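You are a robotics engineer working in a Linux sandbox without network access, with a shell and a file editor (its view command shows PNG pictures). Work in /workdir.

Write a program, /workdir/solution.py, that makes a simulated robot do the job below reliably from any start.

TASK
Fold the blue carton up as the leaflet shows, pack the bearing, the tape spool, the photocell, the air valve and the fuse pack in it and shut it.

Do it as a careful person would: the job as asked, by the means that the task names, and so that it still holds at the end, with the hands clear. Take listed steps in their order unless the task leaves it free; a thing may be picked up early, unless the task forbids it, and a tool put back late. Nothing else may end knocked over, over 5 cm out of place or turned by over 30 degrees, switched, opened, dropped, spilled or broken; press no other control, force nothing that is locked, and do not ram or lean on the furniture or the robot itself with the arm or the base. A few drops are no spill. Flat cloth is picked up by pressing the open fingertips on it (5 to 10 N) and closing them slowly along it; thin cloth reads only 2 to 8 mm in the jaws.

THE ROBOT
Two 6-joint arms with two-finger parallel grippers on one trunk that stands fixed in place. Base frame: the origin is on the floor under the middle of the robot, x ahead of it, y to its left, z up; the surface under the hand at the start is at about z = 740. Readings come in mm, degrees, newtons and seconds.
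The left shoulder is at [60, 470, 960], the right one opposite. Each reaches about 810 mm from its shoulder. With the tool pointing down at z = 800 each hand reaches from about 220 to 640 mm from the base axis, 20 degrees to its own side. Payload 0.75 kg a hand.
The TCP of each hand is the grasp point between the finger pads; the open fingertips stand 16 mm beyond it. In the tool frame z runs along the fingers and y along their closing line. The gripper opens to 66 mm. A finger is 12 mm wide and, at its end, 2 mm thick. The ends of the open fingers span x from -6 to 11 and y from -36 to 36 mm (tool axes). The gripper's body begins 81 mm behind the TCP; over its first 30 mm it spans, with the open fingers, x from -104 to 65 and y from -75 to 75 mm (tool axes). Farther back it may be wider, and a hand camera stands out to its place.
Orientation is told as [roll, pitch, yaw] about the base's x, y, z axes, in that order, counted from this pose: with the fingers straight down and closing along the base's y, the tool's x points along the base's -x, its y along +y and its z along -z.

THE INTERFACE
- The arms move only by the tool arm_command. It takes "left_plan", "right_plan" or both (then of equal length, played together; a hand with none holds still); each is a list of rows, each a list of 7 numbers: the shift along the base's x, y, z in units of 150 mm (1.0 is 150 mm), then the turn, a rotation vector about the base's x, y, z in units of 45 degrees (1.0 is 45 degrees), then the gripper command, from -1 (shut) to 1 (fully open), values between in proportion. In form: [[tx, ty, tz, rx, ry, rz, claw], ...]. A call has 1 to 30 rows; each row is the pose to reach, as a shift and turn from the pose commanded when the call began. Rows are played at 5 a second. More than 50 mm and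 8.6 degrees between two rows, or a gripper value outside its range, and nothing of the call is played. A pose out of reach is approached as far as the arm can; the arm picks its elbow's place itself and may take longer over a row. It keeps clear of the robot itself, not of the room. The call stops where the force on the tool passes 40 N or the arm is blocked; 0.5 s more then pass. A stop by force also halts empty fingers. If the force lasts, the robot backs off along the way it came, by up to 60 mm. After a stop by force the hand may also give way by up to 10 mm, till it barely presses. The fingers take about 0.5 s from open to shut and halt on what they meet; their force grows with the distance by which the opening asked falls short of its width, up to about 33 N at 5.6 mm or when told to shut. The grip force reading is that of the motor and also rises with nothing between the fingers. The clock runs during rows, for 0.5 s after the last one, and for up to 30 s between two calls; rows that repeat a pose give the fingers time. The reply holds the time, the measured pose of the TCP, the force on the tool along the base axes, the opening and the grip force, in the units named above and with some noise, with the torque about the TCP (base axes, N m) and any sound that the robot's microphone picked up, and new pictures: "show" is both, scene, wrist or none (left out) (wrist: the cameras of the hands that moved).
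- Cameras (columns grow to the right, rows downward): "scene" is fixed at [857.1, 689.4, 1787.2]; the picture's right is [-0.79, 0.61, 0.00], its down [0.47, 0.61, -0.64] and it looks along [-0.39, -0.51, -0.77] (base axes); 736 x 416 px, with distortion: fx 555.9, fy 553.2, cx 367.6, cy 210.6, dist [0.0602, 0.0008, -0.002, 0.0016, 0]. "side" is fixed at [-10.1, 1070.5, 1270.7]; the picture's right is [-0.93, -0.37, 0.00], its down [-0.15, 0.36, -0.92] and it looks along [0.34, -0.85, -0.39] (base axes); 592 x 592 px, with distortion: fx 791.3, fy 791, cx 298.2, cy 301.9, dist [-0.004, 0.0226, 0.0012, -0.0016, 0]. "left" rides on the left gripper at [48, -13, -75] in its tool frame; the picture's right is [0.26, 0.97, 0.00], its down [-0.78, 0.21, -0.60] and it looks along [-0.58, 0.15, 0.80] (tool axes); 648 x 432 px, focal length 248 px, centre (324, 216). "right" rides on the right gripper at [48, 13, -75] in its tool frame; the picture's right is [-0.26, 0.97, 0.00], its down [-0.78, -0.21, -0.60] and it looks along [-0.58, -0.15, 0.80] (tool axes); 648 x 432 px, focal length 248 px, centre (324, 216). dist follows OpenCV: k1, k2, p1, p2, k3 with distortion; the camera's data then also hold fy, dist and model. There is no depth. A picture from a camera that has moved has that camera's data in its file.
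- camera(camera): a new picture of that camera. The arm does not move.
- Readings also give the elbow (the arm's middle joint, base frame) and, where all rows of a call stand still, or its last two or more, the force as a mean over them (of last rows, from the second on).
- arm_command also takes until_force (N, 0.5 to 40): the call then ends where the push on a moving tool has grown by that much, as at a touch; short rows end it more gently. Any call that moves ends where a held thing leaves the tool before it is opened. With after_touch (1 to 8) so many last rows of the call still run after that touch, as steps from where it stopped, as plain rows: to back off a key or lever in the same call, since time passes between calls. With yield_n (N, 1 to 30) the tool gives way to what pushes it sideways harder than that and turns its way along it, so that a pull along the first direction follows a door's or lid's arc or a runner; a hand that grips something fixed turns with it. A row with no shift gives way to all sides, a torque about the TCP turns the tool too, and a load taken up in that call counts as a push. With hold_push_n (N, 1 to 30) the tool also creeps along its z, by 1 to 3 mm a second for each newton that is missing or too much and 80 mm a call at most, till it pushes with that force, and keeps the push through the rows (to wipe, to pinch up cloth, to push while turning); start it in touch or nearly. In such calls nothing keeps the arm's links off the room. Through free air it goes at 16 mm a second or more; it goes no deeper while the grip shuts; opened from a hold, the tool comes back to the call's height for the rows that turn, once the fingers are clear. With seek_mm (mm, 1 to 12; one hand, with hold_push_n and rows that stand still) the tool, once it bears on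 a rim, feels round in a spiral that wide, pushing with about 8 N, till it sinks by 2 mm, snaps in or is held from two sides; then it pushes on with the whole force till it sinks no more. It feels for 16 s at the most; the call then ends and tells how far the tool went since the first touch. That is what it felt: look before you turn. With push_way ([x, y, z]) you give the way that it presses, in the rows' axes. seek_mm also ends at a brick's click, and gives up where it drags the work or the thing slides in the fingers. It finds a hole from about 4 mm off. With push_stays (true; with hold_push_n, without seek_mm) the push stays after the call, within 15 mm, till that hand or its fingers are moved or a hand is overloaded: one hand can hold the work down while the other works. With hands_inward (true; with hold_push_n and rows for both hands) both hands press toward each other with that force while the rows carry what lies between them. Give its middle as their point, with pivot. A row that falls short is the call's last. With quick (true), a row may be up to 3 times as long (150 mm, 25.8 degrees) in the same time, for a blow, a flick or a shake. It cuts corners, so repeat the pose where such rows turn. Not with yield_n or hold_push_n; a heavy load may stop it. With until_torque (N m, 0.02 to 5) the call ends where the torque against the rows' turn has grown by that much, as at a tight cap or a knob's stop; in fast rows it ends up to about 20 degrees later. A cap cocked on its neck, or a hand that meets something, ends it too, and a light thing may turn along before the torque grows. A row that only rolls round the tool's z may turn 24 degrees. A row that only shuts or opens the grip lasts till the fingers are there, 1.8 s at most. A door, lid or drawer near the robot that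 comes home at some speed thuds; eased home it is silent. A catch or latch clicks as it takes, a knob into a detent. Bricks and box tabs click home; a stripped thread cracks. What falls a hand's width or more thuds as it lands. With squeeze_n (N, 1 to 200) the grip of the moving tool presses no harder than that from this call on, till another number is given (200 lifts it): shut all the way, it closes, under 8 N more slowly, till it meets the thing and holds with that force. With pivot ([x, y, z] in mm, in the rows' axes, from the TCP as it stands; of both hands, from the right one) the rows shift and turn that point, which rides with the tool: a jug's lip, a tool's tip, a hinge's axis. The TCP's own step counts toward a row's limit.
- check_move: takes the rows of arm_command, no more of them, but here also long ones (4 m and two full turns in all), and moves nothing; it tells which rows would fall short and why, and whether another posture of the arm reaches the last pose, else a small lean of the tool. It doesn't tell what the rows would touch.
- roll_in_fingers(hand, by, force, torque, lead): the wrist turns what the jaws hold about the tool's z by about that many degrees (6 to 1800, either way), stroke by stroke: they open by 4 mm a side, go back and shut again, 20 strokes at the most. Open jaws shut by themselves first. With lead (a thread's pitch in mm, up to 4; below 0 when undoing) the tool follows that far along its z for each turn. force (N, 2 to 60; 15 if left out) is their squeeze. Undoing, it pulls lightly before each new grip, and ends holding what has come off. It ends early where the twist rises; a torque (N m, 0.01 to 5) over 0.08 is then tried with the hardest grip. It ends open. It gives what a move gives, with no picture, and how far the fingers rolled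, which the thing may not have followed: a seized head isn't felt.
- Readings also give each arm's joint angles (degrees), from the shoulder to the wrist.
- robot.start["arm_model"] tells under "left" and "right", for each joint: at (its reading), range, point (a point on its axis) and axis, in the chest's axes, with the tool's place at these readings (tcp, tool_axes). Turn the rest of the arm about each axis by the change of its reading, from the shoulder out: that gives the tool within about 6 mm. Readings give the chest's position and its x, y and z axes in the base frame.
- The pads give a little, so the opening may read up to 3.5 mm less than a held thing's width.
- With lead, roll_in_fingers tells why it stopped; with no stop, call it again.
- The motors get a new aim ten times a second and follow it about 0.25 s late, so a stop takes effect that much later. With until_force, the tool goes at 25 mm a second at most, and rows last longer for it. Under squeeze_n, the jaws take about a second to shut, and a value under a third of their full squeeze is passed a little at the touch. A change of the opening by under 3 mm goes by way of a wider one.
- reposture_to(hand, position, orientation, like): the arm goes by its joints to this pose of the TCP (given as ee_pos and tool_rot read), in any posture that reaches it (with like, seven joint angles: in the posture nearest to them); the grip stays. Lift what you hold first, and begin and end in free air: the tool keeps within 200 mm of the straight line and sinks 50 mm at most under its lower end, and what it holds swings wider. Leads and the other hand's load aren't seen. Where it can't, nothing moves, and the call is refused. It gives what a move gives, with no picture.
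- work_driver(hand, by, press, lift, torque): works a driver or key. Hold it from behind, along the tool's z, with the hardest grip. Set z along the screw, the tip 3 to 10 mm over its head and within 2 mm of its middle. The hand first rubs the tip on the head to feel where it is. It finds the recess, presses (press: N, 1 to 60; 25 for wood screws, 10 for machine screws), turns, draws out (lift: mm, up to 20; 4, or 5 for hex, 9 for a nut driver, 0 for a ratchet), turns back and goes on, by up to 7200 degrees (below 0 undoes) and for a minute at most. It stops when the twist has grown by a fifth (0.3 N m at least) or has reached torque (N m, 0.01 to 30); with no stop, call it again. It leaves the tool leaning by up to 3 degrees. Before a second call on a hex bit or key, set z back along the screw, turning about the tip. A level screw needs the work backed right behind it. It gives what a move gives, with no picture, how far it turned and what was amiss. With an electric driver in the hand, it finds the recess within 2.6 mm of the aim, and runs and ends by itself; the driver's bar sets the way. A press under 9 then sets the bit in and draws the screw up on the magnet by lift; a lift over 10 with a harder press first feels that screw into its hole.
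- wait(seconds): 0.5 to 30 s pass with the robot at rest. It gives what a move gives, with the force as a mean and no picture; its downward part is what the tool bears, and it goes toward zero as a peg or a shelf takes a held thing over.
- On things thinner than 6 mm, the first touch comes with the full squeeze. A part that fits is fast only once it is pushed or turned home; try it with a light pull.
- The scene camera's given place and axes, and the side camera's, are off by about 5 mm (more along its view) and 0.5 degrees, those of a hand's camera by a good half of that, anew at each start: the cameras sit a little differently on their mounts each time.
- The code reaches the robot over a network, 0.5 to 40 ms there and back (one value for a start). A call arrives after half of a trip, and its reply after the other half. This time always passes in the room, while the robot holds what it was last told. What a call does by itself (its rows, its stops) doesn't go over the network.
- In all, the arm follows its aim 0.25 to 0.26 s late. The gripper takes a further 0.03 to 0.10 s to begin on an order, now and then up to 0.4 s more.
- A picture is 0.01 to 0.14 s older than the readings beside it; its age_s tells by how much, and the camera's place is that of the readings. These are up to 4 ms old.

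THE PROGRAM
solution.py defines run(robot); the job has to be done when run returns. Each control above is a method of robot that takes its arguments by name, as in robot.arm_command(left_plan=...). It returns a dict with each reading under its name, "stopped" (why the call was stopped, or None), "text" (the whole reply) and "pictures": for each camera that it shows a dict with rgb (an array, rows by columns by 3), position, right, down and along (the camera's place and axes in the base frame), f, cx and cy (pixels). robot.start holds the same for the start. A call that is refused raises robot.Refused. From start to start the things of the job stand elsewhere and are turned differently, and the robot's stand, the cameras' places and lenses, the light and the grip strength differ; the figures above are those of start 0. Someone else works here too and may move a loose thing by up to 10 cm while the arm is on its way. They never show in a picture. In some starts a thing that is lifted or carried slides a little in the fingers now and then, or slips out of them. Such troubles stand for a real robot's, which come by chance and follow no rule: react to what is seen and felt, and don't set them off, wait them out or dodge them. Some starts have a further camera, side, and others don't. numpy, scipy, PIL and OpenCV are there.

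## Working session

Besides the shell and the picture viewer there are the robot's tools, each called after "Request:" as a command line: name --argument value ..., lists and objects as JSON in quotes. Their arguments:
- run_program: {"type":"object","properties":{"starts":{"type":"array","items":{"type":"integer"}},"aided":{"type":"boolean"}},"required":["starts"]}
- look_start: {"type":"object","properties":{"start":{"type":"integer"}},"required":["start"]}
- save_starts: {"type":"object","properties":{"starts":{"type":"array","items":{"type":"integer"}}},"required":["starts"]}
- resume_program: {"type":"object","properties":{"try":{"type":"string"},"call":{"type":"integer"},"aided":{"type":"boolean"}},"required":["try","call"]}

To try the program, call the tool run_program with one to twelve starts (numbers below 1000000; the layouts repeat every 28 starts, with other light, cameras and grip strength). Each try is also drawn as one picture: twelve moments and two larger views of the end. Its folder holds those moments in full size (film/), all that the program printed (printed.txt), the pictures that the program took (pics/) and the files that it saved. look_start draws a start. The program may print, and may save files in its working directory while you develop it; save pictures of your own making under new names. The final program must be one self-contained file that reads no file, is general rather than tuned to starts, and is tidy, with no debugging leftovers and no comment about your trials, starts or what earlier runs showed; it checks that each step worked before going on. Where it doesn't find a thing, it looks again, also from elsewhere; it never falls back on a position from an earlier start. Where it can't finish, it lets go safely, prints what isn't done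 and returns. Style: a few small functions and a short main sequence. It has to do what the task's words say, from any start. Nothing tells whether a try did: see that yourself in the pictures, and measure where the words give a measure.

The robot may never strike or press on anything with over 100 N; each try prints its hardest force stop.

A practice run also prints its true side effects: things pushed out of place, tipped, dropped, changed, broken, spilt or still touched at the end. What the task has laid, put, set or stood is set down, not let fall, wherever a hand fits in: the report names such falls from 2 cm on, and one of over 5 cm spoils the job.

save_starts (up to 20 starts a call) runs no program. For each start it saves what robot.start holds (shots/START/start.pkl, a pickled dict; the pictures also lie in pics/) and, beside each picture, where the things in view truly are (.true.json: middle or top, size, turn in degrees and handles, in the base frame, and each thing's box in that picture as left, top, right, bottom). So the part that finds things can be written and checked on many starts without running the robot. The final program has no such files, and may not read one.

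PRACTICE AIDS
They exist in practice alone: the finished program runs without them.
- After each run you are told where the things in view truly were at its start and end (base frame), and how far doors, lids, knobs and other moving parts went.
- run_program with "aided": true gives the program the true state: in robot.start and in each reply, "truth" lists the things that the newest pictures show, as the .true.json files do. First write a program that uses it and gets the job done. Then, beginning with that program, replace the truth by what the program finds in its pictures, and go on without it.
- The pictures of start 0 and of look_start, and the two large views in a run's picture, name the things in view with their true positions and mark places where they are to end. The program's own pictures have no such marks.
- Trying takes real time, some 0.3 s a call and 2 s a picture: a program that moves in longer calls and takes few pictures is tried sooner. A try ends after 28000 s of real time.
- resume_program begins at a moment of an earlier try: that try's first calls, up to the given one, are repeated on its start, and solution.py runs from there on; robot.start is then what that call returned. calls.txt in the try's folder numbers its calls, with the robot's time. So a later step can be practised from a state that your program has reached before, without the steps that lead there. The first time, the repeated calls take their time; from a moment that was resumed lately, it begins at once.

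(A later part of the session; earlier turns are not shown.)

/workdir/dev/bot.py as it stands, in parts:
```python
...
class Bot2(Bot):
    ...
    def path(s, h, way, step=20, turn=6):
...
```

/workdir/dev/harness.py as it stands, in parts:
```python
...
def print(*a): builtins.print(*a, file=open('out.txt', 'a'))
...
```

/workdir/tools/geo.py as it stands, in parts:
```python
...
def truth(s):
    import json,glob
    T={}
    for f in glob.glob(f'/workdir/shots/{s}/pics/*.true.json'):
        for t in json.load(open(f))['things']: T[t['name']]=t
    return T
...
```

```bash
cd /workdir && cat src/b_see.py
```

```text
def grid(*axes):
    return np.stack(np.meshgrid(*axes, indexing="ij"), -1).astype(float)


def along(line, step):
    """Points spaced along a polyline, clear of its corners, and the direction at each."""
    pairs = [(a + unit(b - a) * s, unit(b - a)) for a, b in zip(line, line[1:])
             for s in np.arange(step / 2, np.linalg.norm(b - a) - step / 3, step)]
    return np.array(pairs).transpose(1, 0, 2)


def sample(image, pixels):
    return map_coordinates(image, [pixels[..., 1], pixels[..., 0]], order=1, output=float)


class View:
    """A picture with its camera, and which of its pixels are carton blue, and which table or cut card."""

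    def __init__(self, picture):
        self.position = np.array(picture["position"], float)
        self.axes = np.array([picture[key] for key in ("right", "down", "along")], float).T
        self.lens = np.array([[picture["f"], 0, picture["cx"]], [0, picture.get("fy", picture["f"]), picture["cy"]], Z])
        rgb = cv2.undistort(picture["rgb"], self.lens, np.array(picture.get("dist", np.zeros(5)), float))
        self.rgb = cv2.GaussianBlur(rgb.astype(np.float32), (0, 0), 0.7) + 8
        red, _, blue = self.rgb.transpose(2, 0, 1)
        self.tint, self.blue, self.warm = blue - red, blue > 1.45 * red, (red > 1.1 * blue) & (red > 85)

    def shades(self):
        """The colours as shares of the table's colour, with the carton painted out."""
        table = np.median(self.rgb[self.warm], 0) if self.warm.any() else 160
        return np.where(self.blue[..., None], 0.85, self.rgb / table).astype(np.float32)

    def project(self, points):
        p = (points - self.position) @ self.axes @ self.lens.T
        return p[..., :2] / np.maximum(p[..., 2:], 1e-3)

    def rays(self, pixels):
        return np.insert(pixels, 2, 1, -1) @ np.linalg.inv(self.lens).T @ self.axes.T

    def lift(self, pixels, height):
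        """The points, so high above the table, that these pixels show."""
        rays = self.rays(pixels)
        return self.position + rays * (TABLE + height - self.position[2]) / np.minimum(rays[..., 2:], -1e-3)

    def normals(self, points, tangents):
        return unit(self.project(points + tangents) - self.project(points)) @ [[0, -1], [1, 0]]

    def blue_ends(self, pixels, normals, reach):
        """How far along each normal the blue ends, and whether it does."""
        steps = np.arange(-reach - 2, reach + 3)
        line = pixels[:, None] + steps[:, None] * normals[:, None]
        tint, blue, warm = (sample(image, line) for image in (self.tint, self.blue, self.warm))
        steps, drop = steps[2:-2], np.maximum(tint[:, 1:-3] - tint[:, 3:-1], 0.01)
        score = drop * (blue[:, :-4] > 0.5) * (warm[:, 4:] > 0.5) / (1 + 2 * abs(steps) / reach)
        drop = drop ** 2 * (abs(steps - steps[score.argmax(1), None]) <= 2)
        return drop @ steps / drop.sum(1), score.max(1) > 0


def camera_shift(arm, views):
    """How far the hand's camera sits from its given place, by the outline of the open fingers."""
    view, (p, R) = views[-1], arm.chain(arm.joints)[2:]
    light = np.log(np.clip(np.max([v.rgb.max(2) for v in views], 0), 60, 130))
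    finger = np.array([[-4.9, 33, -4], [-1.2, 33, 16.3], [8.4, 33, 16.3], [8.4, 34.9, 16.3], [13.2, 41.8, -4]])
    points, tangents = np.hstack([along(finger, 2), along(finger[::-1] * [1, -1, 1], 2)]) @ R.T
    across, best = view.normals(p + points, tangents), 0 * Z
    for step, width in ((1.2, 2.5), (0.2, 1)):
        def contrast(shifts):
            pixels = view.project(p + points - (shifts @ R.T)[:, None])
            return (sample(light, pixels + width * across) - sample(light, pixels - width * across)).sum(1)
        best = best_of(contrast, best + step * grid(*[range(-9, 10)] * 3))
    return best


def blank():
    """The carton's panels: name, parent and outline in the flat blank. An outline begins and ends on its crease."""
    middle = [("base", "base", [[96.5, -81.6], [96.5, 81.6]]),
              ("front wall", "base", [[96.5, -81.6], [96.5, -129.6]]),
              ("wall top", "front wall", [[94.5, -129.6], [93.9, -136.3]]),
              ("inner wall", "wall top", [[93.9, -136.3], [91.1, -182.7], [71.6, -182.7], [69.1, -185.7],
                                          [38.5, -185.7], [36.1, -182.7]]),
              ("back wall", "base", [[96.5, 81.6], [96.5, 129.7]]),
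              ("lid", "back wall", [[92, 129.7], [92, 282.9]]),
              ("flap", "lid", [[86.8, 282.9], [74.9, 322.4]])]
    panels = [(name, parent, half + [[-x, y] for x, y in half[::-1]]) for name, parent, half in middle]
    for where, sign in (("near", 1), ("far", -1)):
        panels += [(f"{where} {name}", parent, np.array(outline) * [sign, 1]) for name, parent, outline in (
            ("side", "base", [[96.5, -78.3], [144.7, -78.3], [144.7, 78.3], [96.5, 78.3]]),
            ("front ear", where + " side", [[100, -78.3], [100, -138], [133, -138], [142.8, -118], [142.8, -78.3]]),
            ("back ear", where + " side", [[100, 78.3], [100, 135], [132.3, 135], [142.5, 115], [142.5, 78.3]]),
            ("wing", "lid", [[92, 136.7], [105.5, 142.2], [118, 156], [131.4, 180.6], [131.4, 261], [92, 276.5]]))]
    return [(name, parent, np.insert(np.array(outline, float), 2, 1.5, 1)) for name, parent, outline in panels]


class Carton:
    """The carton's shape in its own frame, and the edges that a camera sees of it."""

    def __init__(self):
        self.names, parents, self.outlines = zip(*blank())
        self.parents, self.angles = [self.names.index(name) for name in parents], np.zeros(len(parents))
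        self.labels, self.hinges, rims = np.full((700, 700), -1, np.int16), [], []
        for i, outline in enumerate(self.outlines):
            cv2.fillPoly(self.labels, [np.round(outline[:, :2] + 350).astype(np.int32)], i)
            axis = unit(outline[0] - outline[-1])
            sense = np.sign(np.cross(axis, outline.mean(0) - outline[0])[2])
            self.hinges.append(axis * sense)
            points, tangents = along(np.vstack([outline, outline[:1]]), 4)
            rims.append((np.full(len(points), i), points, tangents * sense))
        self.owner, self.points, self.tangents = map(np.concatenate, zip(*rims))
        self.cut = self.panel_at(self.points + 2 * np.cross(self.tangents, Z)) < 0

    def __getitem__(self, name):
        return self.angles[self.names.index(name)]

    def __setitem__(self, name, angle):
        self.angles[self.names.index(name)] = angle

    def panel_at(self, points):
        column, row = np.clip(np.round(points[..., :2] + 350), 0, 699).astype(int).T
        return self.labels[row, column].T

    def family(self, names):
        """Which panels are these or hang on them."""
        family = np.isin(self.names, names)
        for i, parent in enumerate(self.parents):
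            family[i] |= family[parent]
        return family

    def frames(self, angles):
        R, t = np.tile(np.eye(3), (len(angles), 1, 1)), np.zeros((len(angles), 3))
        for i, (parent, outline) in enumerate(zip(self.parents[1:], self.outlines[1:]), 1):
            R[i] = R[parent] @ turn(self.hinges[i] * angles[i])
            t[i] = t[parent] + (R[parent] - R[i]) @ outline[0]
        return R, t

    def bent(self, points, owner, angles):
        R, t = self.frames(angles)
        return np.einsum("nab,nb->na", R[owner], points) + t[owner]

    def hits(self, eye, rays):
        """For each panel and ray, at what multiple of the ray they meet."""
        depths = []
        for i, (R, t) in enumerate(zip(*self.frames(self.angles))):
            start, ways = (eye - t) @ R, rays @ R
            depth = (1.5 - start[2]) / (ways[:, 2] + 1e-9)
            depths.append(np.where((depth > 0) & (self.panel_at(start + depth[:, None] * ways) == i), depth, np.inf))
        return np.array(depths)

    def edges(self, view, chosen=slice(None)):
        """Where the blue should end in a view: points of the flat blank, their panels, pixels and outward normals."""
        owner = self.owner[chosen]
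        R, t = (frame[owner] for frame in self.frames(self.angles))
        eye = np.einsum("na,nab->nb", view.position - t, R) - self.points[chosen]
        flat = self.points[chosen] + 1.5 * np.sign(eye) * Z
        points = self.bent(flat, owner, self.angles)
        pixels = view.project(points)
        normals = view.normals(points, np.einsum("nab,nb->na", R, self.tangents[chosen]))
        normals *= -np.sign(eye[:, 2:] * np.linalg.det(view.axes))
        cut = self.cut[chosen] & ((unit(eye) * np.cross(self.tangents[chosen], Z)).sum(1) > 0.3)
        free = np.isinf(self.hits(view.position, view.rays(pixels + 4 * normals)).min(0))
        seen = (cut | free) & (self.hits(view.position, points - view.position).min(0) > 0.98)
        return flat[seen], owner[seen], pixels[seen], normals[seen]

    def agreement(self, view, chosen=slice(None)):
        """How many points of the edges the picture bears out, less those that it contradicts."""
        _, _, pixels, normals = self.edges(view, chosen)
        off, found = view.blue_ends(pixels, normals, 8)
        line = pixels[:, None] + np.arange(-8, 9)[:, None] * normals[:, None]
        plain = np.maximum(sample(view.blue, line).min(1), sample(view.warm, line).min(1))
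        return (found / (1 + (off / 6) ** 2) - plain).sum()

    def measure(self, view, ranges):
        """Set the creases named to those of their angles that agree best with the picture."""
        chosen = self.family(list(ranges))[self.owner]
        creases = [self.names.index(name) for name in ranges]
        trials = grid(*ranges.values()).reshape(-1, len(ranges))
        scores = []
        for self.angles[creases] in trials:
            scores.append(self.agreement(view, chosen))
        self.angles[creases] = trials[np.argmax(scores)]
        self.score = max(scores)  # dev


def posed(points, poses):
    """The points of a thing on the table, for each of its poses (x, y, yaw)."""
    flat = (points[:, 0] + 1j * points[:, 1]) * np.exp(1j * np.radians(poses[:, 2:])) + poses[:, :1] + 1j * poses[:, 1:2]
    return np.stack([flat.real, flat.imag, 0 * flat.real + TABLE + points[:, 2]], -1)


def best_of(score, trials):
    trials = trials.reshape(-1, 3)
    return trials[np.concatenate([score(part) for part in np.array_split(trials, len(trials) // 3000 + 1)]).argmax()]


def find_carton(carton, views):
    """The pose at which the carton, folded as it is, has the most blue inside its cut edges and table outside."""
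    rim = np.flatnonzero(carton.cut)[::5]
    points = np.vstack([carton.bent(carton.points[rim] + out * np.cross(carton.tangents[rim], Z), carton.owner[rim],
                                    carton.angles) for out in (-12, 12)])

    def score(poses):
        blue = sum(sample(view.blue - 1.0 * view.warm, view.project(posed(points, poses))) for view in views)
        return blue @ np.repeat([1, -1], len(rim))
    rough = [best_of(score, grid(range(270, 560, 16), range(-290, 300, 16), range(yaw - 84, yaw + 85, 8))) for yaw in (0, 180)]
    fine = np.array([best_of(score, pose + grid(range(-16, 17, 4), range(-20, 21, 4), range(-6, 7, 2))) for pose in rough])
    carton.dbg = score(fine), len(points)  # dev
    return best_of(score, fine)


def carton_frame(pose):
    """Origin and axes of the carton's frame: X toward the robot, Y toward the lid, Z up from the table."""
    R = turn(Z * pose[2])
    return np.array([*pose[:2], TABLE]), R * [-np.sign(R[0, 0]), 1, 1]


class Tracker(Rig):
    """Keeps one estimate of the arms' errors and the carton's pose and creases, corrected by each picture."""

    def __init__(self, robot):
        super().__init__(robot)
        self.carton = Carton()
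        arm = [1, 1, 1, 2.5, 2.5, 2.5, 5, 5, 3, .5, .5, 2, 2, .5, .4, .8, .3, .3, .3]
        self.doubt = np.diag(np.r_[arm, arm, np.full(18, 0.05)] ** 2)

    def place(self, pose, wobble=0 * Z):
        self.pose = np.array(pose, float)
        origin, self.axes = carton_frame(self.pose)
        self.origin = origin - wobble
        self.front, self.back = self.arms if self.axes[1, 1] < 0 else self.arms[::-1]

    def fit(self, arm, view, ranges={}, moved=2):
        """Fit the estimate to a view. The carton may have moved so far, and the creases named within their ranges."""
        carton, own = self.carton, 19 * self.arms.index(arm)

        def placed(x):
            origin, axes = carton_frame(x[38:41])
            local = arm.true_view(view, x[own:own + 19], x[56:])
            local.position, local.axes = (local.position - origin) @ axes, axes.T @ local.axes
            return local

        def state():
            return np.r_[self.arms[0].error, self.arms[1].error, self.pose, carton.angles, np.zeros(6)]
        if ranges:
            carton.measure(placed(state()), ranges)
        creases = 6 * np.isin(carton.names, list(ranges)) + (abs(carton.angles) > 5)
        doubt = np.diag(np.r_[np.zeros(38), moved, moved, moved / 3, creases, WOBBLE] ** 2)
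        doubt[:56, :56] += self.doubt
        x, x0, prior = state(), state(), np.linalg.inv(doubt)
        for reach in (40, 30, 20, 14, 9, 6, 4, 4)[0 if doubt.diagonal()[[own + 4, 38]].max() > 5 else 2:]:
            flat, owner, pixels, normals = carton.edges(placed(x))
            off, found = view.blue_ends(pixels, normals, reach)
            if found.sum() < 15:
                raise Failed("the carton is not where it was expected")
            J = approx_fprime(x, lambda x: (placed(x).project(carton.bent(flat, owner, x[41:56])) * normals).sum(1), 1e-4)
            weighed = J.T * found / (1 + (4 * off / reach) ** 2) / (0.7 + reach / 4) ** 2
            x = x + np.linalg.solve(prior + weighed @ J, weighed @ off - prior @ (x - x0))
            carton.angles = x[41:56]
        self.stats = int(found.sum()), round(carton.agreement(placed(x))), x[56:]  # dev
        self.arms[0].error, self.arms[1].error = x[:19], x[19:38]
        self.doubt = np.linalg.inv(prior + weighed @ J)[:56, :56]
        self.place(x[38:41], x[56:59])
        return placed(x)
WOBBLE = [.8, .8, .8, .2, .2, .2]
```

```bash
cd /workdir && cat src/b_things.py src/c_job.py; cat dev/old_job.py
```

```text
class Part:
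    """A part to pack. Its top is told by patches (x, radius or half sizes, colour in percent of the table's)."""

    def __init__(self, name, size, slot, *patches):
        self.name, self.slot, self.patches = name, np.array(slot, float), patches
        self.length, self.width, self.height = size
        self.round, self.pose = self.length == self.width, None

    def stencil(self, yaw, step):
        n = int((self.length / 2 + 9) / step)
        x, y = np.moveaxis(step * grid(*[range(-n, n + 1)] * 2) @ turn(Z * yaw)[:2, :2], 2, 0)
        colours = np.full((*x.shape, 3), 85.0)
        for middle, half, colour in self.patches:
            colours[np.hypot(x - middle, y) < half if np.isscalar(half) else (abs(x - middle) < half[0]) & (abs(y) < half[1])] = colour
        return hues(colours / 100)

    def matches(self, view, middle, half, step, yaws):
        """Poses about the middle, and how like the part the view is at each."""
        places = grid(*(m + np.arange(-h, h, step) for m, h in zip(middle, half)), [TABLE + self.height])[:, :, 0]
        top = cv2.remap(view.shades, view.project(places).astype(np.float32), None, cv2.INTER_LINEAR, borderValue=(1, 1, 1))
        top = hues(top)
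        scores = np.dstack([cv2.matchTemplate(top, self.stencil(yaw, step), cv2.TM_CCOEFF_NORMED) for yaw in yaws])
        n = (len(top) - len(scores)) // 2
        plain = cv2.blur(abs(top).max(2), (n, n))[n:-n, n:-n, None] < 0.25
        return grid(places[n:-n, 0, 0], places[0, n:-n, 1], yaws), np.where(plain, 0, scores)


def hues(shades):
    """Colours on a scale on which hue counts for more than brightness."""
    light = np.log(shades)
    return cv2.GaussianBlur((3 * light - 2.4 * light.mean(2, keepdims=True)).astype(np.float32), (0, 0), 0.6)


def parts():
    steel, black, brass = (85, 88, 100), (33, 35, 42), (120, 105, 65)
    return [Part("tape spool", (54, 54, 18), (-52, -25, 90), (0, 27, (100, 34, 37)), (0, 12, (50, 50, 56))),
            Part("bearing", (47, 47, 18), (8, -25, 90), (0, 23.5, steel), (0, 18.5, (40, 44, 54)), (0, 13, steel),
                 (0, 9, (28, 28, 28))),
            Part("photocell", (60, 32, 19), (60, -25, 90), (24, (6, 4), steel), (-6, (24, 16), (122, 108, 28)),
                 (-6, (17, 7), (50, 52, 58))),
            Part("air valve", (78, 26, 21), (-40, 42, 0), (-14, (25, 13), (100, 106, 126)), (25, (14, 11), black),
                 (-26, 6.5, brass), (-26, 4, black), (-4, 6.5, brass), (-4, 4, black)),
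            Part("fuse pack", (60, 40, 19), (44, 42, 0), (0, (30, 20), (38, 69, 50)))]


def tool_axes(lean, facing):
    """Tool axes with the fingers leaning so many degrees toward x and y, and the camera looking that way."""
    z = unit(np.tan(np.radians(lean)) - Z)
    y = unit(np.cross(facing, z))
    return np.stack([np.cross(y, z), y, z], 1)


class Job(Tracker):
    def survey(self):
        views = {name: View(self.robot.start["pictures"][name]) for name in ("scene", "left", "right")}
        self.place(find_carton(self.carton, views.values()))
        for arm in self.arms:
            self.repose(arm, np.array([390, 220 * arm.side, 1000.0]))
        for i, (p, lean, facing) in enumerate((([400, 230, 250], 0 * X, X), ([500, 290, 230], 12 * X, X), ([370, 290, 230], -18 * X, X),
                                ([420, 200, 170], -8 * X - 20 * Y, -Y), ([350, 150, 160], 10 * X + 10 * Y, X - Y))):
            for arm in self.arms:
                mirror = np.array([1, arm.side, 1])
                arm.fly(p * mirror + TABLE * Z, tool_axes(lean * mirror, facing * mirror), OPEN)
                arm.to()
            reply = self.play(free=True, show="both" if i < 3 else "wrist")


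BITE = 15
class Job(Rig):
    """The work on the carton, in its frame: X toward the robot, Y toward the lid, Z up from the table."""

    def place(self, x, y, yaw):
        R = turn(Z * yaw)
        self.origin, self.yaw = np.array([x, y, TABLE]), yaw
        self.axes = R * [-np.sign(R[0, 0]), 1, 1]
        self.front, self.back = self.arms if R[1, 1] < 0 else self.arms[::-1]

    def at(self, p):
        return self.origin + self.axes @ p

    def tool(self, lean, facing):
        """Tool axes with the fingers leaning so many degrees toward X and Y, and the hand's back facing that way."""
        z = self.axes @ unit(np.tan(np.radians(lean)) - Z)
        y = unit(np.cross(self.axes @ facing, z))
        return np.stack([np.cross(y, z), y, z], 1)

    def use(self, arm, R, out=0 * Z):
        """Work with the lower corner of the fingertip on the side toward out, or of both."""
        arm.point = TIP + X * np.clip(-40 * R[2, 0], -5.5, 5.5)
        arm.finger = np.sign(R[:, 1] @ self.axes @ out)

    def move(self, arm, p=None, push=None, **more):
        arm.to(None if p is None else self.at(p), push=None if push is None else self.axes @ push, **more)

    def rise(self, arm, height=80):
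        arm.to(push=0 * Z)
        arm.by(Z * max(0, TABLE + height - arm.aim()[0][2]))

    def hover(self, arm, p, R, gap, out=0 * Z):
        self.use(arm, R, out)
        detour = min(1, np.linalg.norm((self.at(p) - arm.aim()[0])[:2]) / 150 + np.linalg.norm(turn_of(R @ arm.aim()[1].T)) / 90)
        arm.fly(self.at(p), R, gap, detour * (50 * arm.side * Y + 40 * Z))
        self.play(free=True)

    def hold(self, arm, p, lean, facing, force=20):
        """Press the card down on the table with shut fingers."""
        self.hover(arm, p + 70 * Z, self.tool(lean, facing), 0)
        self.move(arm, p + 12 * Z)
        self.move(arm, p + 4 * Z, rows=2)
        self.move(arm, push=-force * Z, rows=2)
        self.play()

    def drag(self, x, y, yaw):
        spots = {self.front: -40 * Y, self.back: 200 * Y}
        for arm, p in spots.items():
            facing = unit(-0.8 * X - np.sign(p[1]) * Y)
            R = self.tool(10 * facing, facing)
            self.use(arm, R)
            arm.fly(self.at(p + 40 * Z), R, 20)
        self.play(free=True)
        for arm, p in spots.items():
            self.move(arm, p + 4.5 * Z, step=10)
            self.move(arm, push=-12 * Z, rows=2)
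        self.play()
        spots = {arm: self.local(arm.tip()) for arm in spots}
        for arm in spots:
            arm.to(arm.tip(), push=-5 * Z)
        self.place(x, y, yaw)
        for _ in range(3):
            for arm, p in spots.items():
                arm.by((self.at(p) - arm.tip()) * [1, 1, 0], step=10, rows=2)
            self.play()
        for arm in spots:
            arm.to(arm.tip(), rows=2)
            self.rise(arm)
        self.play()

    def local(self, p):
        return self.axes.T @ (p - self.origin)

    def shove(self, arm, p, push, rows=1, **more):
        """Move with a push on the card, which the other hand, holding it, meets."""
        self.move(arm, p, push, rows=rows, **more)
        holder = self.arms[arm is self.arms[0]]
        self.move(holder, push=push * [-0.5, -0.5, 0] + holder.push * Z, rows=max(1, len(arm.rows) - len(holder.rows)))

    def fold(self, arm, hinge, out, width, R, top, press=0, torque=220):
        """Fold a panel up with one fingertip, which bites on its cut edge and then rolls round it."""
        edge = hinge + width * out + Z
        self.hover(arm, edge + 6 * out + 30 * Z, R, OPEN, out)
        self.move(arm, edge + 6 * out, step=10)
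        self.move(arm, push=-8 * Z, rows=2)
        self.play()
        edge[2] = self.local(arm.tip())[2]
        self.shove(arm, edge, -3 * Z - BITE * out, rows=5)
        self.shove(arm, edge, -1 * Z - BITE * out, rows=2)
        self.play()
        slack = self.local(arm.tip()) - edge

        def tip(angle):
            return (edge + slack * max(0, 1 - angle / 90) + width * (arc(out, Z, angle) - out)
                    + np.interp(angle, [50, 90], [0, 1]) * (1.5 * arc(out, Z, angle - 90) - 4 * arc(out, Z, angle)))
        for angle in [*range(0, 24, 4), *np.linspace(24, top, (top - 24) // 7 + 1)]:
            turning = torque / width * min(1, angle / 13) + np.interp(angle, [130, 150, 165], [0, 0.7 * press, press])
            biting = np.interp(angle, [45, 85, 110], [BITE, -2, 0])
            self.shove(arm, tip(angle), turning * arc(Z, -out, min(angle, 155)) - biting * arc(out, Z, angle),
                       gap=np.interp(angle, [50, 100], [OPEN, 30]))
        self.peek()
        self.shove(arm, tip(0.8 * top), -biting / 2 * arc(out, Z, top))
        for angle in np.linspace(0.65 * top, 0.5 * top, 2):
            self.shove(arm, tip(angle), 0 * Z)
        self.move(arm, tip(0.5 * top) + 10 * out + (30 * Z if top > 90 else 0))
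        self.peek()

    def erect(self, arm, out):
        self.hover(arm, 135 * out - 30 * Y + 70 * Z, self.side_tool(arm, out), OPEN, out)
        self.move(arm, 135 * out - 30 * Y + 34 * Z)
        self.move(arm, 98 * out - 30 * Y + 36 * Z, -2 * out, step=10)
        self.peek()
        self.move(arm, 120 * out - 30 * Y + 40 * Z, 0 * Z)
        self.rise(arm)
        self.peek()

    def side_tool(self, arm, out):
        toward = Y if arm is self.front else -Y
        return self.tool(-8 * out + (22 if out[0] > 0 else 40) * toward, toward)

    def ear(self, arm, out, start, top=170):
        end = -Y if arm is self.front else Y

        def tip(angle):
            return 97 * out + 78.3 * end + 46 * arc(end, -out, angle) + 3 * arc(out, end, angle) + 11 * Z
        self.hover(arm, tip(start - 22) + 60 * Z, self.side_tool(arm, out), OPEN, out)
        self.move(arm, tip(start - 22))
        for i, angle in enumerate(np.linspace(start - 22, top, 24)):
            self.move(arm, tip(angle), 1.5 * arc(-out, -end, angle), gap=np.interp(angle, [90, 130], [OPEN, 20]))
        self.peek()
        for angle in np.linspace(top, 75, 6):
            self.move(arm, tip(angle), 0 * Z)
        self.rise(arm)
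        self.peek()

    def park(self, arm):
        self.rise(arm, 100)
        toward = Y if arm is self.front else -Y
        self.hover(arm, 130 * Z - 190 * toward, self.tool(10 * toward, toward), OPEN)

    def roll(self, arm):
        def tip(wall, roll):
            inner = wall + roll
            return (-81.6 * Y + 2.5 * Z + 48 * arc(-Y, Z, wall) + 6.7 * arc(-Y, Z, wall + roll / 2) + 46.4 * arc(-Y, Z, inner)
                    + np.interp(inner, [100, 220], [5, 1.5]) * arc(-Y, Z, inner - 90) - 11 * arc(-Y, Z, max(inner, 85)))
        self.pry(arm, -81.6 * Y, -Y, 101.1, self.tool(12 * Y - 10 * X, -X), 45, 16, 310)
        self.shove(arm, -200 * Y + 45 * Z, 0 * Z)
        self.play()
        self.hover(arm, tip(15, 0) - 12 * Y, self.tool(22 * Y - 10 * X, -X), 0, Y)
        for wall, roll in np.linspace((15, 0), (80, 20), 9):
            self.shove(arm, tip(wall, roll), 3 * arc(Z, Y, wall + roll) - np.interp(wall, [30, 60], [8, 0]) * arc(-Y, Z, wall), rows=3 if wall == 15 else 1)
        self.peek()
        for roll in range(30, 181, 10):
            wall = np.interp(roll, [20, 60, 180], [80, 87, 90])
            p = tip(wall, roll)
            self.shove(arm, p, 8 * arc(Z, Y, min(180, wall + roll + 25)) * (roll < 165),
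                       R=self.tool(np.interp(roll, [30, 130], [22, 0]) * Y - 10 * X, -X), gap=p[1] + 83 + (180 - roll) / 15)
            if roll in (60, 90, 120, 140, 160, 180): self.peek()
        self.shove(arm, None, 0 * Z, gap=0, rows=2)
        self.peek()
        self.use(arm, arm.aim()[1])
        arm.to(gap=40, rows=3)
        self.peek()
        self.rise(arm)
        self.peek()

    def lid_tip(self, wall, lid, depth=18):
        return (81.6 * Y + 2.5 * Z + 48.1 * arc(Y, Z, wall) + 154 * arc(Y, Z, wall + lid) + 1.5 * arc(Y, Z, wall + lid - 90)
                - depth * arc(Y, Z, max(wall + lid, 48)))
```

```bash
cd /workdir && for f in dev/f1.py dev/f2.py dev/f3.py dev/f4.py dev/f5.py dev/f8.py dev/f9.py; do echo "### $f"; cat $f; done
```

```text
### dev/f1.py
def main(j):
    F, B = j.front, j.back
    for a in j.arms: j.repose(a, np.array([400., 300*a.side, 950]))
    j.drag(395, 10, 180); j.look(); j.park(B)
    j.hold(F, -10*Y-10*X, 42*Y+8*X, Y)
    for out in (X, -X):
        j.pry(B, 96.5*out+40*Y, out, 48.2, j.side_tool(B, out))
        j.sweep(B, 96.5*out+40*Y, out, 47, 15, 168, 17)
        j.look()
    for out in (-X, X):
        j.ear(B, out, -45)
    j.park(F)
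    j.hold(B, 40*Y, -40*Y, -Y)
    for out in (-X, X):
        j.ear(F, out, -45)
    j.look()
    j.robot.camera(camera='side')
    j.roll(F)
    j.robot.camera(camera='side')
### dev/f2.py
def main(j):
    F, B = j.front, j.back
    for out in (X, -X):
        j.pry(B, 96.5*out+40*Y, out, 48.2, j.side_tool(B, out))
        j.sweep(B, 96.5*out+40*Y, out, 47, 15, 168, 17)
        j.look()
    for out in (-X, X):
        j.ear(B, out, -45, 165)
    j.park(F)
    j.hold(B, 40*Y, -40*Y, -Y)
    for out in (-X, X):
        j.ear(F, out, -45, 162)
        j.erect(F, out)
    j.look()
    j.robot.camera(camera='side')
    j.roll(F)
    j.robot.camera(camera='side')
### dev/f3.py
def main(j):
    F, B = j.front, j.back
    j.roll(F)
    j.robot.camera(camera='side')
### dev/f4.py
def main(j):
    F, B = j.front, j.back
    j.shove(F, -60*Y+12*Z, 0*Z, R=j.tool(-12*Y-10*X, -X), gap=30, rows=3); j.peek()
    j.use(F, F.aim()[1])
    j.move(F, -77*Y+10*Z, gap=0, rows=3); F.to(rows=2); j.peek()
    for lean in (-6, 0, 6, 0, -6):
        j.move(F, R=j.tool(lean*Y-10*X, -X), rows=3); j.peek()
    F.to(gap=40, rows=3); j.peek()
    j.rise(F); j.peek()
### dev/f5.py
def main(j):
    F, B = j.front, j.back
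    j.look(); j.rise(B, 100); j.hover(B, 330*Y+100*Z, j.tool(-5*Y, -Y), OPEN)
    j.hover(F, -78*Y+75*Z, j.tool(0*X, -X), 30); j.move(F, -78*Y+25*Z); F.to(gap=0, rows=3); j.play()
    j.place(390, 75, 180); j.move(F, -78*Y+25*Z, R=j.tool(0*X, -X), step=12); F.to(rows=2); F.to(gap=30, rows=3); j.rise(F, 100); j.play(); j.look()
    j.hold(F, 205*Y, 40*Y-8*X, Y)
    for out in (X, -X):
        j.pry(B, 92*out+250*Y, out, 39.4, j.tool(-8*out-42*Y, -Y), torque=200)
        j.sweep(B, 92*out+250*Y, out, 38, 15, 180, 3, 200)
    j.look()
    R = j.tool(-15*Y+8*X, -X)
    j.pry(B, 282.9*Y-40*X, Y, 39.5, R, torque=200)
    j.sweep(B, 282.9*Y-40*X, Y, 38, 15, 180, 3, 200)
    j.rise(F, 120)
    j.hold(F, -10*Y, 20*Y-10*X, -X)
    j.look()
    j.robot.camera(camera='side')
    j.pry(B, 81.6*Y, Y, 203, R, 32, 8, 250)
    j.shove(B, j.lid_tip(8, 0)+25*Y+20*Z, 0*Z, R=j.tool(-42*Y, -X)); j.shove(B, j.lid_tip(8, 0)+20*Y, 0*Z); j.peek()
    for w in np.linspace(8, 90, 14):
        j.shove(B, j.lid_tip(w, min(8, w-8)), 1.5*arc(Z,-Y,w)-np.interp(w,[30,60],[6,0])*arc(Y,Z,w), rows=3 if w == 8 else 1, step=30)
    j.peek()
    j.robot.camera(camera='side')
### dev/f8.py
def lidp(w, l, r, f=0, s=0):
    return 81.6*Y+1.5*Z+48.1*arc(Y,Z,w)+r*arc(Y,Z,w+l)+s*arc(Y,Z,w+l+f)+1.5*arc(Y,Z,w+l+f-90)
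def raise_lid(j):
    F, B = j.front, j.back
    j.shove(B, 335*Y-40*X+40*Z, 0*Z); j.rise(B); j.play()
    j.hover(B, 140*X+250*Y+70*Z, j.tool(-8*X-42*Y, -Y), OPEN, X)
    for top in (45, 175): j.fold(B, 92*X+250*Y, X, 39.4, j.tool(-8*X-42*Y, -Y), top)
    R = j.tool(-15*Y+8*X, -X)
    j.rise(B); j.hover(B, 335*Y-40*X+70*Z, R, OPEN, Y)
    j.fold(B, 282.9*Y-40*X, Y, 39.5, R, 125)
    j.rise(F, 120)
    j.hold(F, -10*Y, 20*Y-10*X, -X, 17)
    j.look()
    j.robot.camera(camera='side')
def main(j):
    raise_lid(j)
### dev/f9.py
def lidp(w, l, r, f=0, s=0):
    return 81.6*Y+1.5*Z+48.1*arc(Y,Z,w)+r*arc(Y,Z,w+l)+s*arc(Y,Z,w+l+f)+1.5*arc(Y,Z,w+l+f-90)
def up(j):
    F, B = j.front, j.back
    j.move(F, R=j.tool(30*Y+6*X, -X)); j.play(); R = j.tool(-42*Y, -X)
    j.hover(B, 315*Y+70*Z, R, OPEN, Y)
    j.move(B, 305*Y+5*Z)
    j.shove(B, lidp(0,0,153.2,67,4), -10*Y, rows=4); j.peek()
    for l in np.linspace(0,40,8):
        j.shove(B, lidp(0,l,153.2,67,4), -10*arc(Y,Z,l)+arc(Z,-Y,l), step=30)
    j.peek()
    j.shove(B, j.lid_tip(0, 18)+25*Y+20*Z, 0*Z); j.shove(B, j.lid_tip(0, 14)+20*Y, 0*Z); j.peek()
    for w in np.linspace(0, 90, 14):
        j.shove(B, j.lid_tip(w, min(30, 14+w)), 1.5*arc(Z,-Y,w+25)-np.interp(w,[10,40],[5,0])*arc(Y,Z,w+15), rows=3 if w == 0 else 1, step=30)
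    j.peek()
    j.robot.camera(camera='side')
    for w in np.linspace(90, 20, 8):
        j.shove(B, j.lid_tip(w, 14+(w-35)/4), 0*Z, step=30)
    j.peek()
    j.robot.camera(camera='side')
def close(j):
    F, B = j.front, j.back
    j.move(B, j.lid_tip(20, 10)+20*X); j.play()
    j.rise(F, 100); j.hold(F, -80*Y+48*Z-60*X, 52*Y-5*X, Y, 9)
    for w, l in np.linspace((35,14),(75,45),8): j.move(B, 20*X+j.lid_tip(w, l), 1*arc(Z,-Y,w+l), step=30)
    for w, l, r in np.linspace((80,52,130),(87,64,55),6): j.move(B, 20*X+lidp(w, l, r), 150/r*arc(Z,-Y,w+l), step=30)
    j.peek()
    B.finger = -B.finger
    j.move(B, 20*X+lidp(88, 66, 110), R=j.tool(-17*Y, -X))
    j.move(B, 20*X+lidp(88, 66, 42)); j.peek()
    j.move(B, R=j.tool(-34*Y, -X), rows=2); j.move(B, 20*X+lidp(88, 66, 56)); j.peek(); j.look()
    j.move(F, push=0*Z); j.move(F, -110*Y+85*Z-60*X); j.play()
    j.hover(F, lidp(88,70,153.2,60,20)-25*Y, j.tool(45*Y, -X), 0)
    j.move(B, 20*X+lidp(88, 72, 58), R=j.tool(-30*Y, -X), rows=2); j.peek(); j.look()
    for f in range(60, 111, 10): j.move(F, lidp(88,72,153.2,f,20), (f-60)/6*arc(Y,Z,250+f))
    j.peek(); j.robot.camera(camera='side')
    for l in range(74, 83, 2):
        j.move(F, lidp(88,l,153.2,182-l,20)); j.move(B, 20*X+lidp(88, l, 58), R=j.tool((l-102)*Y, -X))
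    j.peek(); j.robot.camera(camera='side')
    j.move(F, -95*Y+70*Z, 0*Z, rows=3); j.peek()
    j.move(B, 20*X+lidp(90, 91, 58), -10*Z, R=j.tool(-15*Y, -X), rows=4); j.peek(); j.look()
    j.move(F, -95*Y+95*Z); j.move(F, -55*Y+95*Z); j.move(F, -55*Y+50*Z, -8*Z); j.peek()
    j.rise(B, 120); j.peek(); j.look()
    j.rise(F, 120); j.peek(); j.robot.wait(seconds=5)
    j.robot.camera(camera='side'); j.robot.camera(camera='scene')
def main(j):
    close(j)
```

```bash
cd /workdir && for f in dev/harness.py dev/aided.py dev/g1.py mk.sh out.sh tools/lib.py tools/mock.py tools/pv.py tmp/t8.py; do echo "### $f"; cat $f; done; ls runs | tail -30
```

```text
### dev/harness.py
import pickle, builtins, sys, base64, zlib, traceback
np.set_printoptions(precision=1, suppress=True, linewidth=200)
def print(*a): builtins.print(*a, file=open('out.txt', 'a'))
class Spy:
    def __init__(s, robot):
        s.r = robot; s.start = robot.start; s.Refused = robot.Refused; s.n = 0; s.log = [dict(tag='start', r=robot.start, last=robot.start, n=-1)]; s.said = {}; s.job = None; s.last = robot.start
        s.mock = type(robot).__name__ == 'Mock'; s.T = {t['name']: t for t in robot.start.get('truth', [])}; s.verbose = True
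    def call(s, name, kw):
        r = getattr(s.r, name)(**kw); s.n += 1; f = sys._getframe(2)
        while f.f_code.co_name in ('play', 'go', 'peek', '<lambda>', '<listcomp>'): f = f.f_back
        tag = f.f_code.co_name; j = s.job
        if name != 'camera': s.last = r
        for t in r.get('truth', []) or []: s.T[t['name']] = t
        s.log.append(dict(tag=tag, r=r, last=s.last, n=s.n, kw=kw, state=pickle.dumps(s.state())))
        o = []
        for t in r.get('truth', []) if r['pictures'] else []:
            k = ''.join(w[0] for w in t['name'][12:].split())
            if 'now' in t and abs(t['now']-s.said.get(k, 0)) > 1.2: s.said[k] = t['now']; o.append(f"{k}={t['now']:.0f}")
            if t['name'] == 'blue carton' and s.said.get(k) != (v := [int(x) for x in t['centre']+[t['yaw'], t['tilt']]]): s.said[k] = v; o.append(str(v))
        for a in j.arms if s.verbose else ():
            if a.name+'_plan' in kw:
                a.read(r); C = j.axes.T; I = lambda v: ','.join(f'{x:.0f}' for x in v)
                o.insert(0, f"{a.name[0]} {I(C@(a.tip()-j.origin))} e {I(C@(a.tip()-a.aim()[0])) if not a.rows else ''} F {I(C@r[a.name+'_ft_force'])} w{a.width:.0f}/{r[a.name+'_gripper_force']:.0f}")
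        if o: print(s.n, tag, *o)
        for l in r['text'].split('\n') if name != 'camera' else ():
            if not l.startswith(('clock','left_','right_','chest','left joints allow','right joints allow')): print(s.n, '   !!', l[:250])
        return r
    def state(s):
        d = {k: v for k, v in s.job.__dict__.items() if k not in ('robot', 'arms', 'front', 'back', 'carton', 'views')}
        return dict(job=d, angles=s.job.carton.angles, arms=[a.__dict__ for a in s.job.arms], n=s.n, said=s.said, T=s.T)
    def restore(s):
        d = pickle.loads(zlib.decompress(base64.b64decode(STATE))); s.n, s.said, s.T = d['n'], d['said'], d['T']; s.job.__dict__.update(d['job']); s.job.carton.angles = d['angles']; s.job.place(s.job.pose)
        for a, e in zip(s.job.arms, d['arms']):
            a.__dict__.update(e); a.rows = []
            if s.mock:
                Q = a.inverse(*a.sent); s.r.q[a.name] = Q[np.abs(Q-a.q).sum(1).argmin()]; s.r.g[a.name] = a.gap; s.r.n = s.n
            else: a.read(s.start)
    def arm_command(s, **kw): return s.call('arm_command', kw)
    def reposture_to(s, **kw): return s.call('reposture_to', kw)
    def camera(s, **kw): return s.call('camera', kw)
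    def wait(s, **kw): return s.call('wait', kw)
def run(robot):
    spy = Spy(robot); spy.job = job = DevJob(spy)
    if RESUME: spy.restore()
    if spy.mock: STIFFNESS[:] *= 1000
    try: main(job)
    except Exception:
        print(traceback.format_exc()[-900:])
        if spy.mock: raise
    finally:
        print('clock', spy.last['clock']); pickle.dump(spy.log, open('log.pkl', 'wb'))
### dev/aided.py
TH = {'left': np.array([0.47,0.27,-0.13,-1.7,0.07,0.21,-1.13,-1.78,2.86,0.2,-0.18,0.85,0.76,-1.94,-1.97,0.22,-0.1,-0.13,0.02]), 'right': np.array([0.17,0.5,-0.36,-0.71,-2.61,2.7,-10.74,-4.23,-0.99,0.87,-0.04,-0.3,1.24,-1.31,2.64,1.44,-0.,-0.4,-0.04])}
class DevJob(Job): pass
### dev/g1.py
def main(j):
    j.survey()
### mk.sh
cd /workdir; if [ -n "$2" ]; then python3 tools/st.py $2 $3 > dev/state.py; echo "RESUME = 1" >> dev/state.py; else echo "RESUME = 0" > dev/state.py; fi
cat src/*.py dev/aided.py dev/state.py dev/$1.py dev/harness.py > solution.py; python3 tools/mock.py ${S:-3} 2>&1 | grep -v '\^^\|^Trace' | tail -14 | cut -c1-170
### out.sh
cd /workdir; R=$(ls -d runs/* | tail -1); echo $R; cat $R/out.txt | cut -c1-200 | tail -${1:-60}; date
### tools/lib.py
import pickle,glob,sys,time
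exec(open('/workdir/src/a_arm.py').read()+open('/workdir/src/b_see.py').read())
np.set_printoptions(precision=1, suppress=True, linewidth=200)
def start(n): return pickle.load(open(f'/workdir/shots/{n}/start.pkl','rb'))
def log(r): return pickle.load(open(glob.glob(f'/workdir/runs/{r}*')[0]+'/log.pkl','rb'))
class Dummy:
    def __init__(s,r): s.start=r
def draw(t,v,panels=None,txt=''):
    im=np.clip(v.rgb-8,0,255).astype(np.uint8)[...,::-1].copy()
    _,_,u,n=t.carton.edges(v);off,f=v.blue_ends(u,n,4)
    for a,ok in zip(u,f):
        if abs(a).max()<2000: cv2.circle(im,tuple(int(round(x)) for x in a),1,(0,255,0) if ok else (0,0,255),-1)
    cv2.putText(im,txt,(4,420),0,.6,(0,255,255));return im
def mont(T,cols,sc=1):
    T=[cv2.resize(t,None,fx=sc,fy=sc,interpolation=cv2.INTER_AREA) for t in T]
    h=max(t.shape[0] for t in T);w=max(t.shape[1] for t in T);M=np.zeros((h*-(-len(T)//cols),w*cols,3),np.uint8)
    for i,t in enumerate(T): M[i//cols*h:,i%cols*w:][:t.shape[0],:t.shape[1]]=t
    cv2.imwrite('/workdir/tmp/m.png',M)
def tname(n): return 'blue carton '+n.replace('near','right').replace('far','left').replace('wing','lid wing').replace('flap','lid flap')
sys.path[:0]=['/workdir/tools'];import geo
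def survey(n,verbose=0):
    L=pickle.load(open(f'/workdir/runs/047_start{n}/log.pkl','rb'));t=Tracker(Dummy(L[0]['r']));P=L[0]['r']['pictures']
    t.place(find_carton(t.carton,[View(P[k]) for k in('scene','left','right')]));out=[];st=[]
    for a in t.arms:
        a.read(L[3]['r']);a.error[13:16]=camera_shift(a,[View(P[a.name]),View(L[3]['r']['pictures'][a.name])])
    t.doubt[38:41,38:41]=np.diag([15,15,3.])**2
    for i,e in enumerate(L[3:]):
        for a in t.arms:
            a.read(e['r']);v=View(e['r']['pictures'][a.name])
            try: w=t.fit(a,v,moved=0);st.append(t.stats[:2])
            except Failed: st.append(None)
    for e in L[3:]:
        for a in t.arms: a.read(e['r']);out.append(a.true_view(View(e['r']['pictures'][a.name]),a.error))
    x,y,a=geo.flatpose(geo.truth(n))
    if verbose: print(n,np.r_[t.pose[:2]-[x,y],wrap(t.pose[2]-np.degrees(a))],' '.join(f'{s[0]}/{s[1]}' if s else '-' for s in st))
    return t,out
def views():
    out={}
    for n,(p,V) in pickle.load(open('/workdir/tmp/views.pkl','rb')).items():
        out[n]=[]
        for d in V: v=View.__new__(View);v.__dict__.update(d);out[n].append(v)
    return out
### tools/mock.py
import sys,os,pickle;sys.path[:0]=['/workdir/tools','/workdir/dev']
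from kin import *
import geo,runpy
from scipy.optimize import nnls
def dist(A,B):
    D=(A[:,None]-B[None]).reshape(-1,3);w=nnls(np.vstack([D.T,np.full(len(D),1e4)]),[0,0,0,1e4])[0];return np.linalg.norm(w@D)
def check(q,g,n,seen):
    H={h:[P@fk(h,q[h])[1].T+fk(h,q[h])[0] for P in hand_parts(h,g[h])] for h in HANDS};m=[]
    for h in HANDS:
        for i,P in enumerate(H[h]):
            if P[:,0].min()<185 and (d:=dist(P,box((0,172),(-600,600),(790,833))))<10: m.append((f'{h} platform',d,i))
            if i>1 and P[:,2].min()<715: m.append((f'{h} table',0,i))
    for i,A in enumerate(H['left']):
        for j,B in enumerate(H['right']):
            if (A.min(0)<B.max(0)+12).all() and (B.min(0)<A.max(0)+12).all() and (d:=dist(A,B))<12: m.append(('hands',d,(i,j)))
    for k,d,i in m: seen[n,k]=min(seen.get((n,k),(99,)),(round(float(d)),i))
SEEN={}
class Mock:
    class Refused(Exception): pass
    def __init__(s,n):
        s.start=pickle.load(open(f'/workdir/shots/{n}/start.pkl','rb'));s.start['truth']=list(geo.truth(n).values())
        s.q={h:joints(s.start,h) for h in HANDS};s.g={h:66 for h in HANDS};s.t=0;s.n=0
    def rep(s):
        s.n+=1;r=dict(s.start,pictures={},text='clock',clock=round(s.t,1))
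        for h in HANDS:
            p,R=fk(h,s.q[h]);r[h+'_ee_pos']=list(p);r[h+'_tool_rot']=list(R2rpy(R));r[h+'_joint angles']=list(np.insert(s.q[h],2,0));r[h+'_gripper_width']=s.g[h]
        return r
    def arm_command(s,**k):
        n=len(k.get('left_plan') or k['right_plan']);tr={h:[(s.q[h],s.g[h])]*n for h in HANDS}
        for h in HANDS:
            if h+'_plan' in k:
                p,R=fk(h,s.q[h]);pp,RR=p,R;n=len(k[h+'_plan'])
                for i,w in enumerate(np.array(k[h+'_plan'])):
                    p1,R1=p+w[:3]*150,vr(w[3:6]*45)@R
                    assert np.linalg.norm(p1-pp)<=50 and np.linalg.norm(rv(R1@RR.T))<=8.6
                    q=ik(h,p1,R1,s.q[h]);pp,RR=p1,R1
                    if abs(q-s.q[h]).max()>22 or q[2]<22: print('MOCK call',s.n+1,h,'jump/stretch',s.q[h],q)
                    s.q[h]=q;s.g[h]=(w[6]+1)*33;tr[h][i]=(q,s.g[h])
        seen=SEEN
        for i in range(n): check({h:tr[h][i][0] for h in HANDS},{h:tr[h][i][1] for h in HANDS},s.n+1,seen)
        s.t+=n*.2+.5;return s.rep()
    def reposture_to(s,hand,position,orientation,like):
        s.q[hand]=ik(hand,np.array(position),rpy2R(orientation));return s.rep()
    def wait(s,seconds): return s.rep()
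    def camera(s,camera): s.n+=1;return s.start
os.chdir('/workdir/tmp');open('out.txt','w');m=Mock(int(sys.argv[1]));runpy.run_path('/workdir/solution.py')['run'](m);print('ok',m.n,'calls',round(m.t),'s');[print(*list(SEEN.items())[i:i+4]) for i in range(0,len(SEEN),4)]
### tools/pv.py
import sys,glob,pickle,os,numpy as np,cv2
if os.path.exists('/workdir/tmp/m.png'): os.remove('/workdir/tmp/m.png')
d=sorted(glob.glob(f"/workdir/runs/{os.environ.get('R','')}*"))[-1];L={e['n']:e for e in pickle.load(open(d+'/log.pkl','rb'))}
cols,sc,crop=int(sys.argv[1]),float(sys.argv[2]),sys.argv[3];T=[]
for a in sys.argv[4:]:
    n,*c=a.split(':');P=L[int(n)]['r']['pictures']
    for k in c or P:
        im=P[k]['rgb'][...,::-1]
        if crop!='-': x0,y0,x1,y1=map(int,crop.split(','));im=im[y0:y1,x0:x1]
        im=cv2.resize(im,None,fx=sc,fy=sc,interpolation=cv2.INTER_AREA if sc<1 else cv2.INTER_CUBIC);cv2.putText(im,f"{n} {k} {L[int(n)]['tag']}",(4,14),0,.45,(0,255,255));T.append(im)
h=max(t.shape[0] for t in T);w=max(t.shape[1] for t in T);M=np.zeros((h*-(-len(T)//cols),w*cols,3),np.uint8)
for i,t in enumerate(T): M[i//cols*h:,i%cols*w:][:t.shape[0],:t.shape[1]]=t
cv2.imwrite('/workdir/tmp/m.png',M)
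### tmp/t8.py
exec(open('/workdir/tools/lib.py').read());exec(open('/workdir/src/b_things.py').read());D=views()
np.set_printoptions(precision=2)
for p in parts():
    A=[];E=[];t0=time.time()
    for n in D:
        t=geo.truth(n)[p.name];c=np.array(t['centre']);S=[]
        for v in D[n]+[View(start(n)['pictures']['scene'])]:
            G,s=p.matches(v,(490,0),(340,660),3,[0] if p.round else range(0,360,20));s=s.max(2);S.append(s);near=np.linalg.norm(G[:,:,0,:2]-c[:2],axis=2)<35
            u=v.project(c)
            if 120<u[0]<530 and 40<u[1]<135 and v.position[2]<1200:
                G2,s2=p.matches(v,c,(70,70),1.5,[0] if p.round else range(0,360,4));b=G2.reshape(-1,3)[s2.argmax()];E.append([*(b[:2]-c[:2]),0 if p.round else wrap(2*(b[2]-t['yaw']))/2,s2.max()])
        S=np.array(S);M=np.sort([cv2.dilate(s,np.ones((5,5))) for s in S],0)[-2:].mean(0)
        A.append([S[:,near].max(),S[:,~near].max(),M[near].max(),M[~near].max()])
    A=np.array(A);E=np.array(E);print(p.name,'single',A[:,0].min().round(2),A[:,1].max().round(2),'top2',A[:,2].min().round(2),A[:,3].max().round(2),(A[:,2]-A[:,3]).min().round(2),'fine',abs(E).max(0)[:3],E[:,3].min().round(2),round((time.time()-t0)/10,1))
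027_start3
028_start3
029_start3
030_start3
031_start3
032_start3
033_start3
034_start3
035_start3
036_start3
037_start3
038_start3
039_start3
040_start3
041_start3
042_start3
043_start3
044_start3
045_start3
046_start3
047_start1
047_start15
047_start18
047_start23
047_start24
047_start26
047_start3
047_start4
047_start8
047_start9
```

View /workdir/start0/pics/000_scene.png

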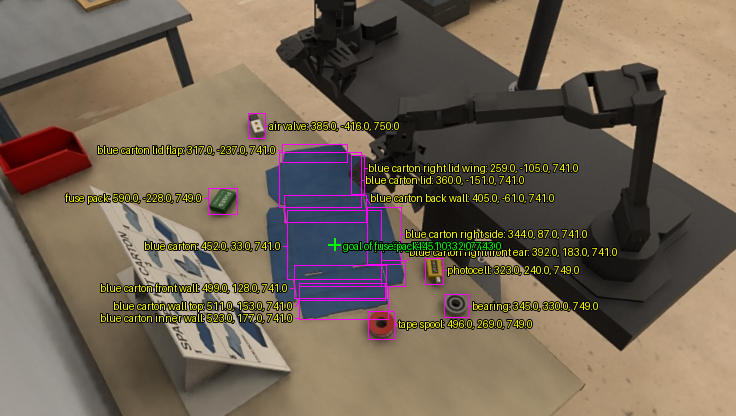

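```bash
cd /workdir && cat tools/geo.py | head -60; cat dev/kin.py | grep -n "def hand_parts" -A22; python3 -c "
import sys;sys.path[:0]=['tools'];import geo
for k,t in geo.truth(0).items():
    if 'carton' not in k: print(t)
"
```

```text
import numpy as np,cv2
def ray(c,uv):
    K=np.array([[c['f'],0,c['cx']],[0,c.get('fy',c['f']),c['cy']],[0,0,1]])
    n=cv2.undistortPoints(np.array(uv,float).reshape(-1,1,2),K,np.array(c.get('dist',[0]*5),float)).reshape(-1,2)
    return n[:,:1]*c['right']+n[:,1:]*c['down']+c['along']
def onz(c,uv,z=740):
    d=ray(c,uv);return c['position']+d*((z-c['position'][2])/d[:,2:])
def proj(c,P):
    P=np.asarray(P,float);d=P-c['position'];z=d@c['along'];x=d@c['right']/z;y=d@c['down']/z
    k=c.get('dist',[0]*5);r2=x*x+y*y;s=1+k[0]*r2+k[1]*r2**2+k[4]*r2**3
    xd=x*s+2*k[2]*x*y+k[3]*(r2+2*x*x);yd=y*s+k[2]*(r2+2*y*y)+2*k[3]*x*y
    return np.stack([c['f']*xd+c['cx'],c.get('fy',c['f'])*yd+c['cy']],-1)
def truth(s):
    import json,glob
    T={}
    for f in glob.glob(f'/workdir/shots/{s}/pics/*.true.json'):
        for t in json.load(open(f))['things']: T[t['name']]=t
    return T
CEN={'right front ear':(120.4,-107.5),'left front ear':(-120.4,-107.5),'right back ear':(120.4,105.2),'left back ear':(-120.4,105.2),'right side':(120.7,0),'left side':(-120.7,0),'front wall':(0,-105.7),'wall top':(0,-133.1),'inner wall':(0,-160.2),'lid':(0,206.3),'right lid wing':(110.5,209.3),'left lid wing':(-110.5,209.3),'lid flap':(0,302.4),'back wall':(0,105.7),'':(0,0)}
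def flatpose(T):
    A=[];B=[]
    for k,v in CEN.items():
        n=('blue carton '+k).strip()
        if n in T: A.append(v);B.append(T[n]['centre'][:2])
    A=np.array(A);B=np.array(B);a=A-A.mean(0);b=B-B.mean(0)
    th=np.arctan2((a[:,0]*b[:,1]-a[:,1]*b[:,0]).sum(),(a*b).sum())
    R=np.array([[np.cos(th),-np.sin(th)],[np.sin(th),np.cos(th)]])
    return (*(B.mean(0)-R@A.mean(0)),th)
66:def hand_parts(h, g):
67-    f = np.vstack([box((-1.5,9.5),(0,2),(16,)), box((-26,20),(0,22),(-48,)), box((-26,26),(0,22),(-57,))]); c = box((-20,20),(0,28),(-57,-81))
68-    d405 = box((-22,22),(-22,22),(-14,14))@rot('y', 25).T+[-84,0,-114]
69-    return [(k+[0,g/2,0])*[1,s,1] for k in (f, c) for s in (1,-1)]+[box((-22,22),(-75,75),(-81,-100)), box((32,65),np.array([-16,16])-13*SIDE[h],(-68,-100)), d405, box((-60,30),(-25,25),(-95,-140)), box((-30,30),(-30,30),(-140,-220))]
{'name': 'bearing', 'centre': [345.0, 330.0, 749.0], 'size': [47.0, 47.0, 18.0], 'yaw': 102.0, 'tilt': 0, 'foot_top_z': [740.0, 758.0], 'box': [427, 72, 475, 119]}
{'name': 'tape spool', 'centre': [496.0, 269.0, 749.0], 'size': [54.0, 54.0, 18.0], 'yaw': -50.0, 'tilt': 0, 'foot_top_z': [740.0, 758.0], 'box': [338, 171, 376, 208]}
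{'name': 'photocell', 'centre': [323.0, 240.0, 749.0], 'size': [60.0, 32.0, 19.0], 'yaw': 54.0, 'tilt': 0, 'foot_top_z': [740.0, 759.0], 'box': [361, 8, 411, 74]}
{'name': 'air valve', 'centre': [385.0, -416.0, 750.0], 'size': [78.0, 26.0, 21.0], 'yaw': -107.0, 'tilt': 0, 'foot_top_z': [740.0, 761.0]}
{'name': 'fuse pack', 'centre': [590.0, -228.0, 749.0], 'size': [60.0, 40.0, 19.0], 'yaw': 32.0, 'tilt': 0, 'foot_top_z': [740.0, 759.0]}
```

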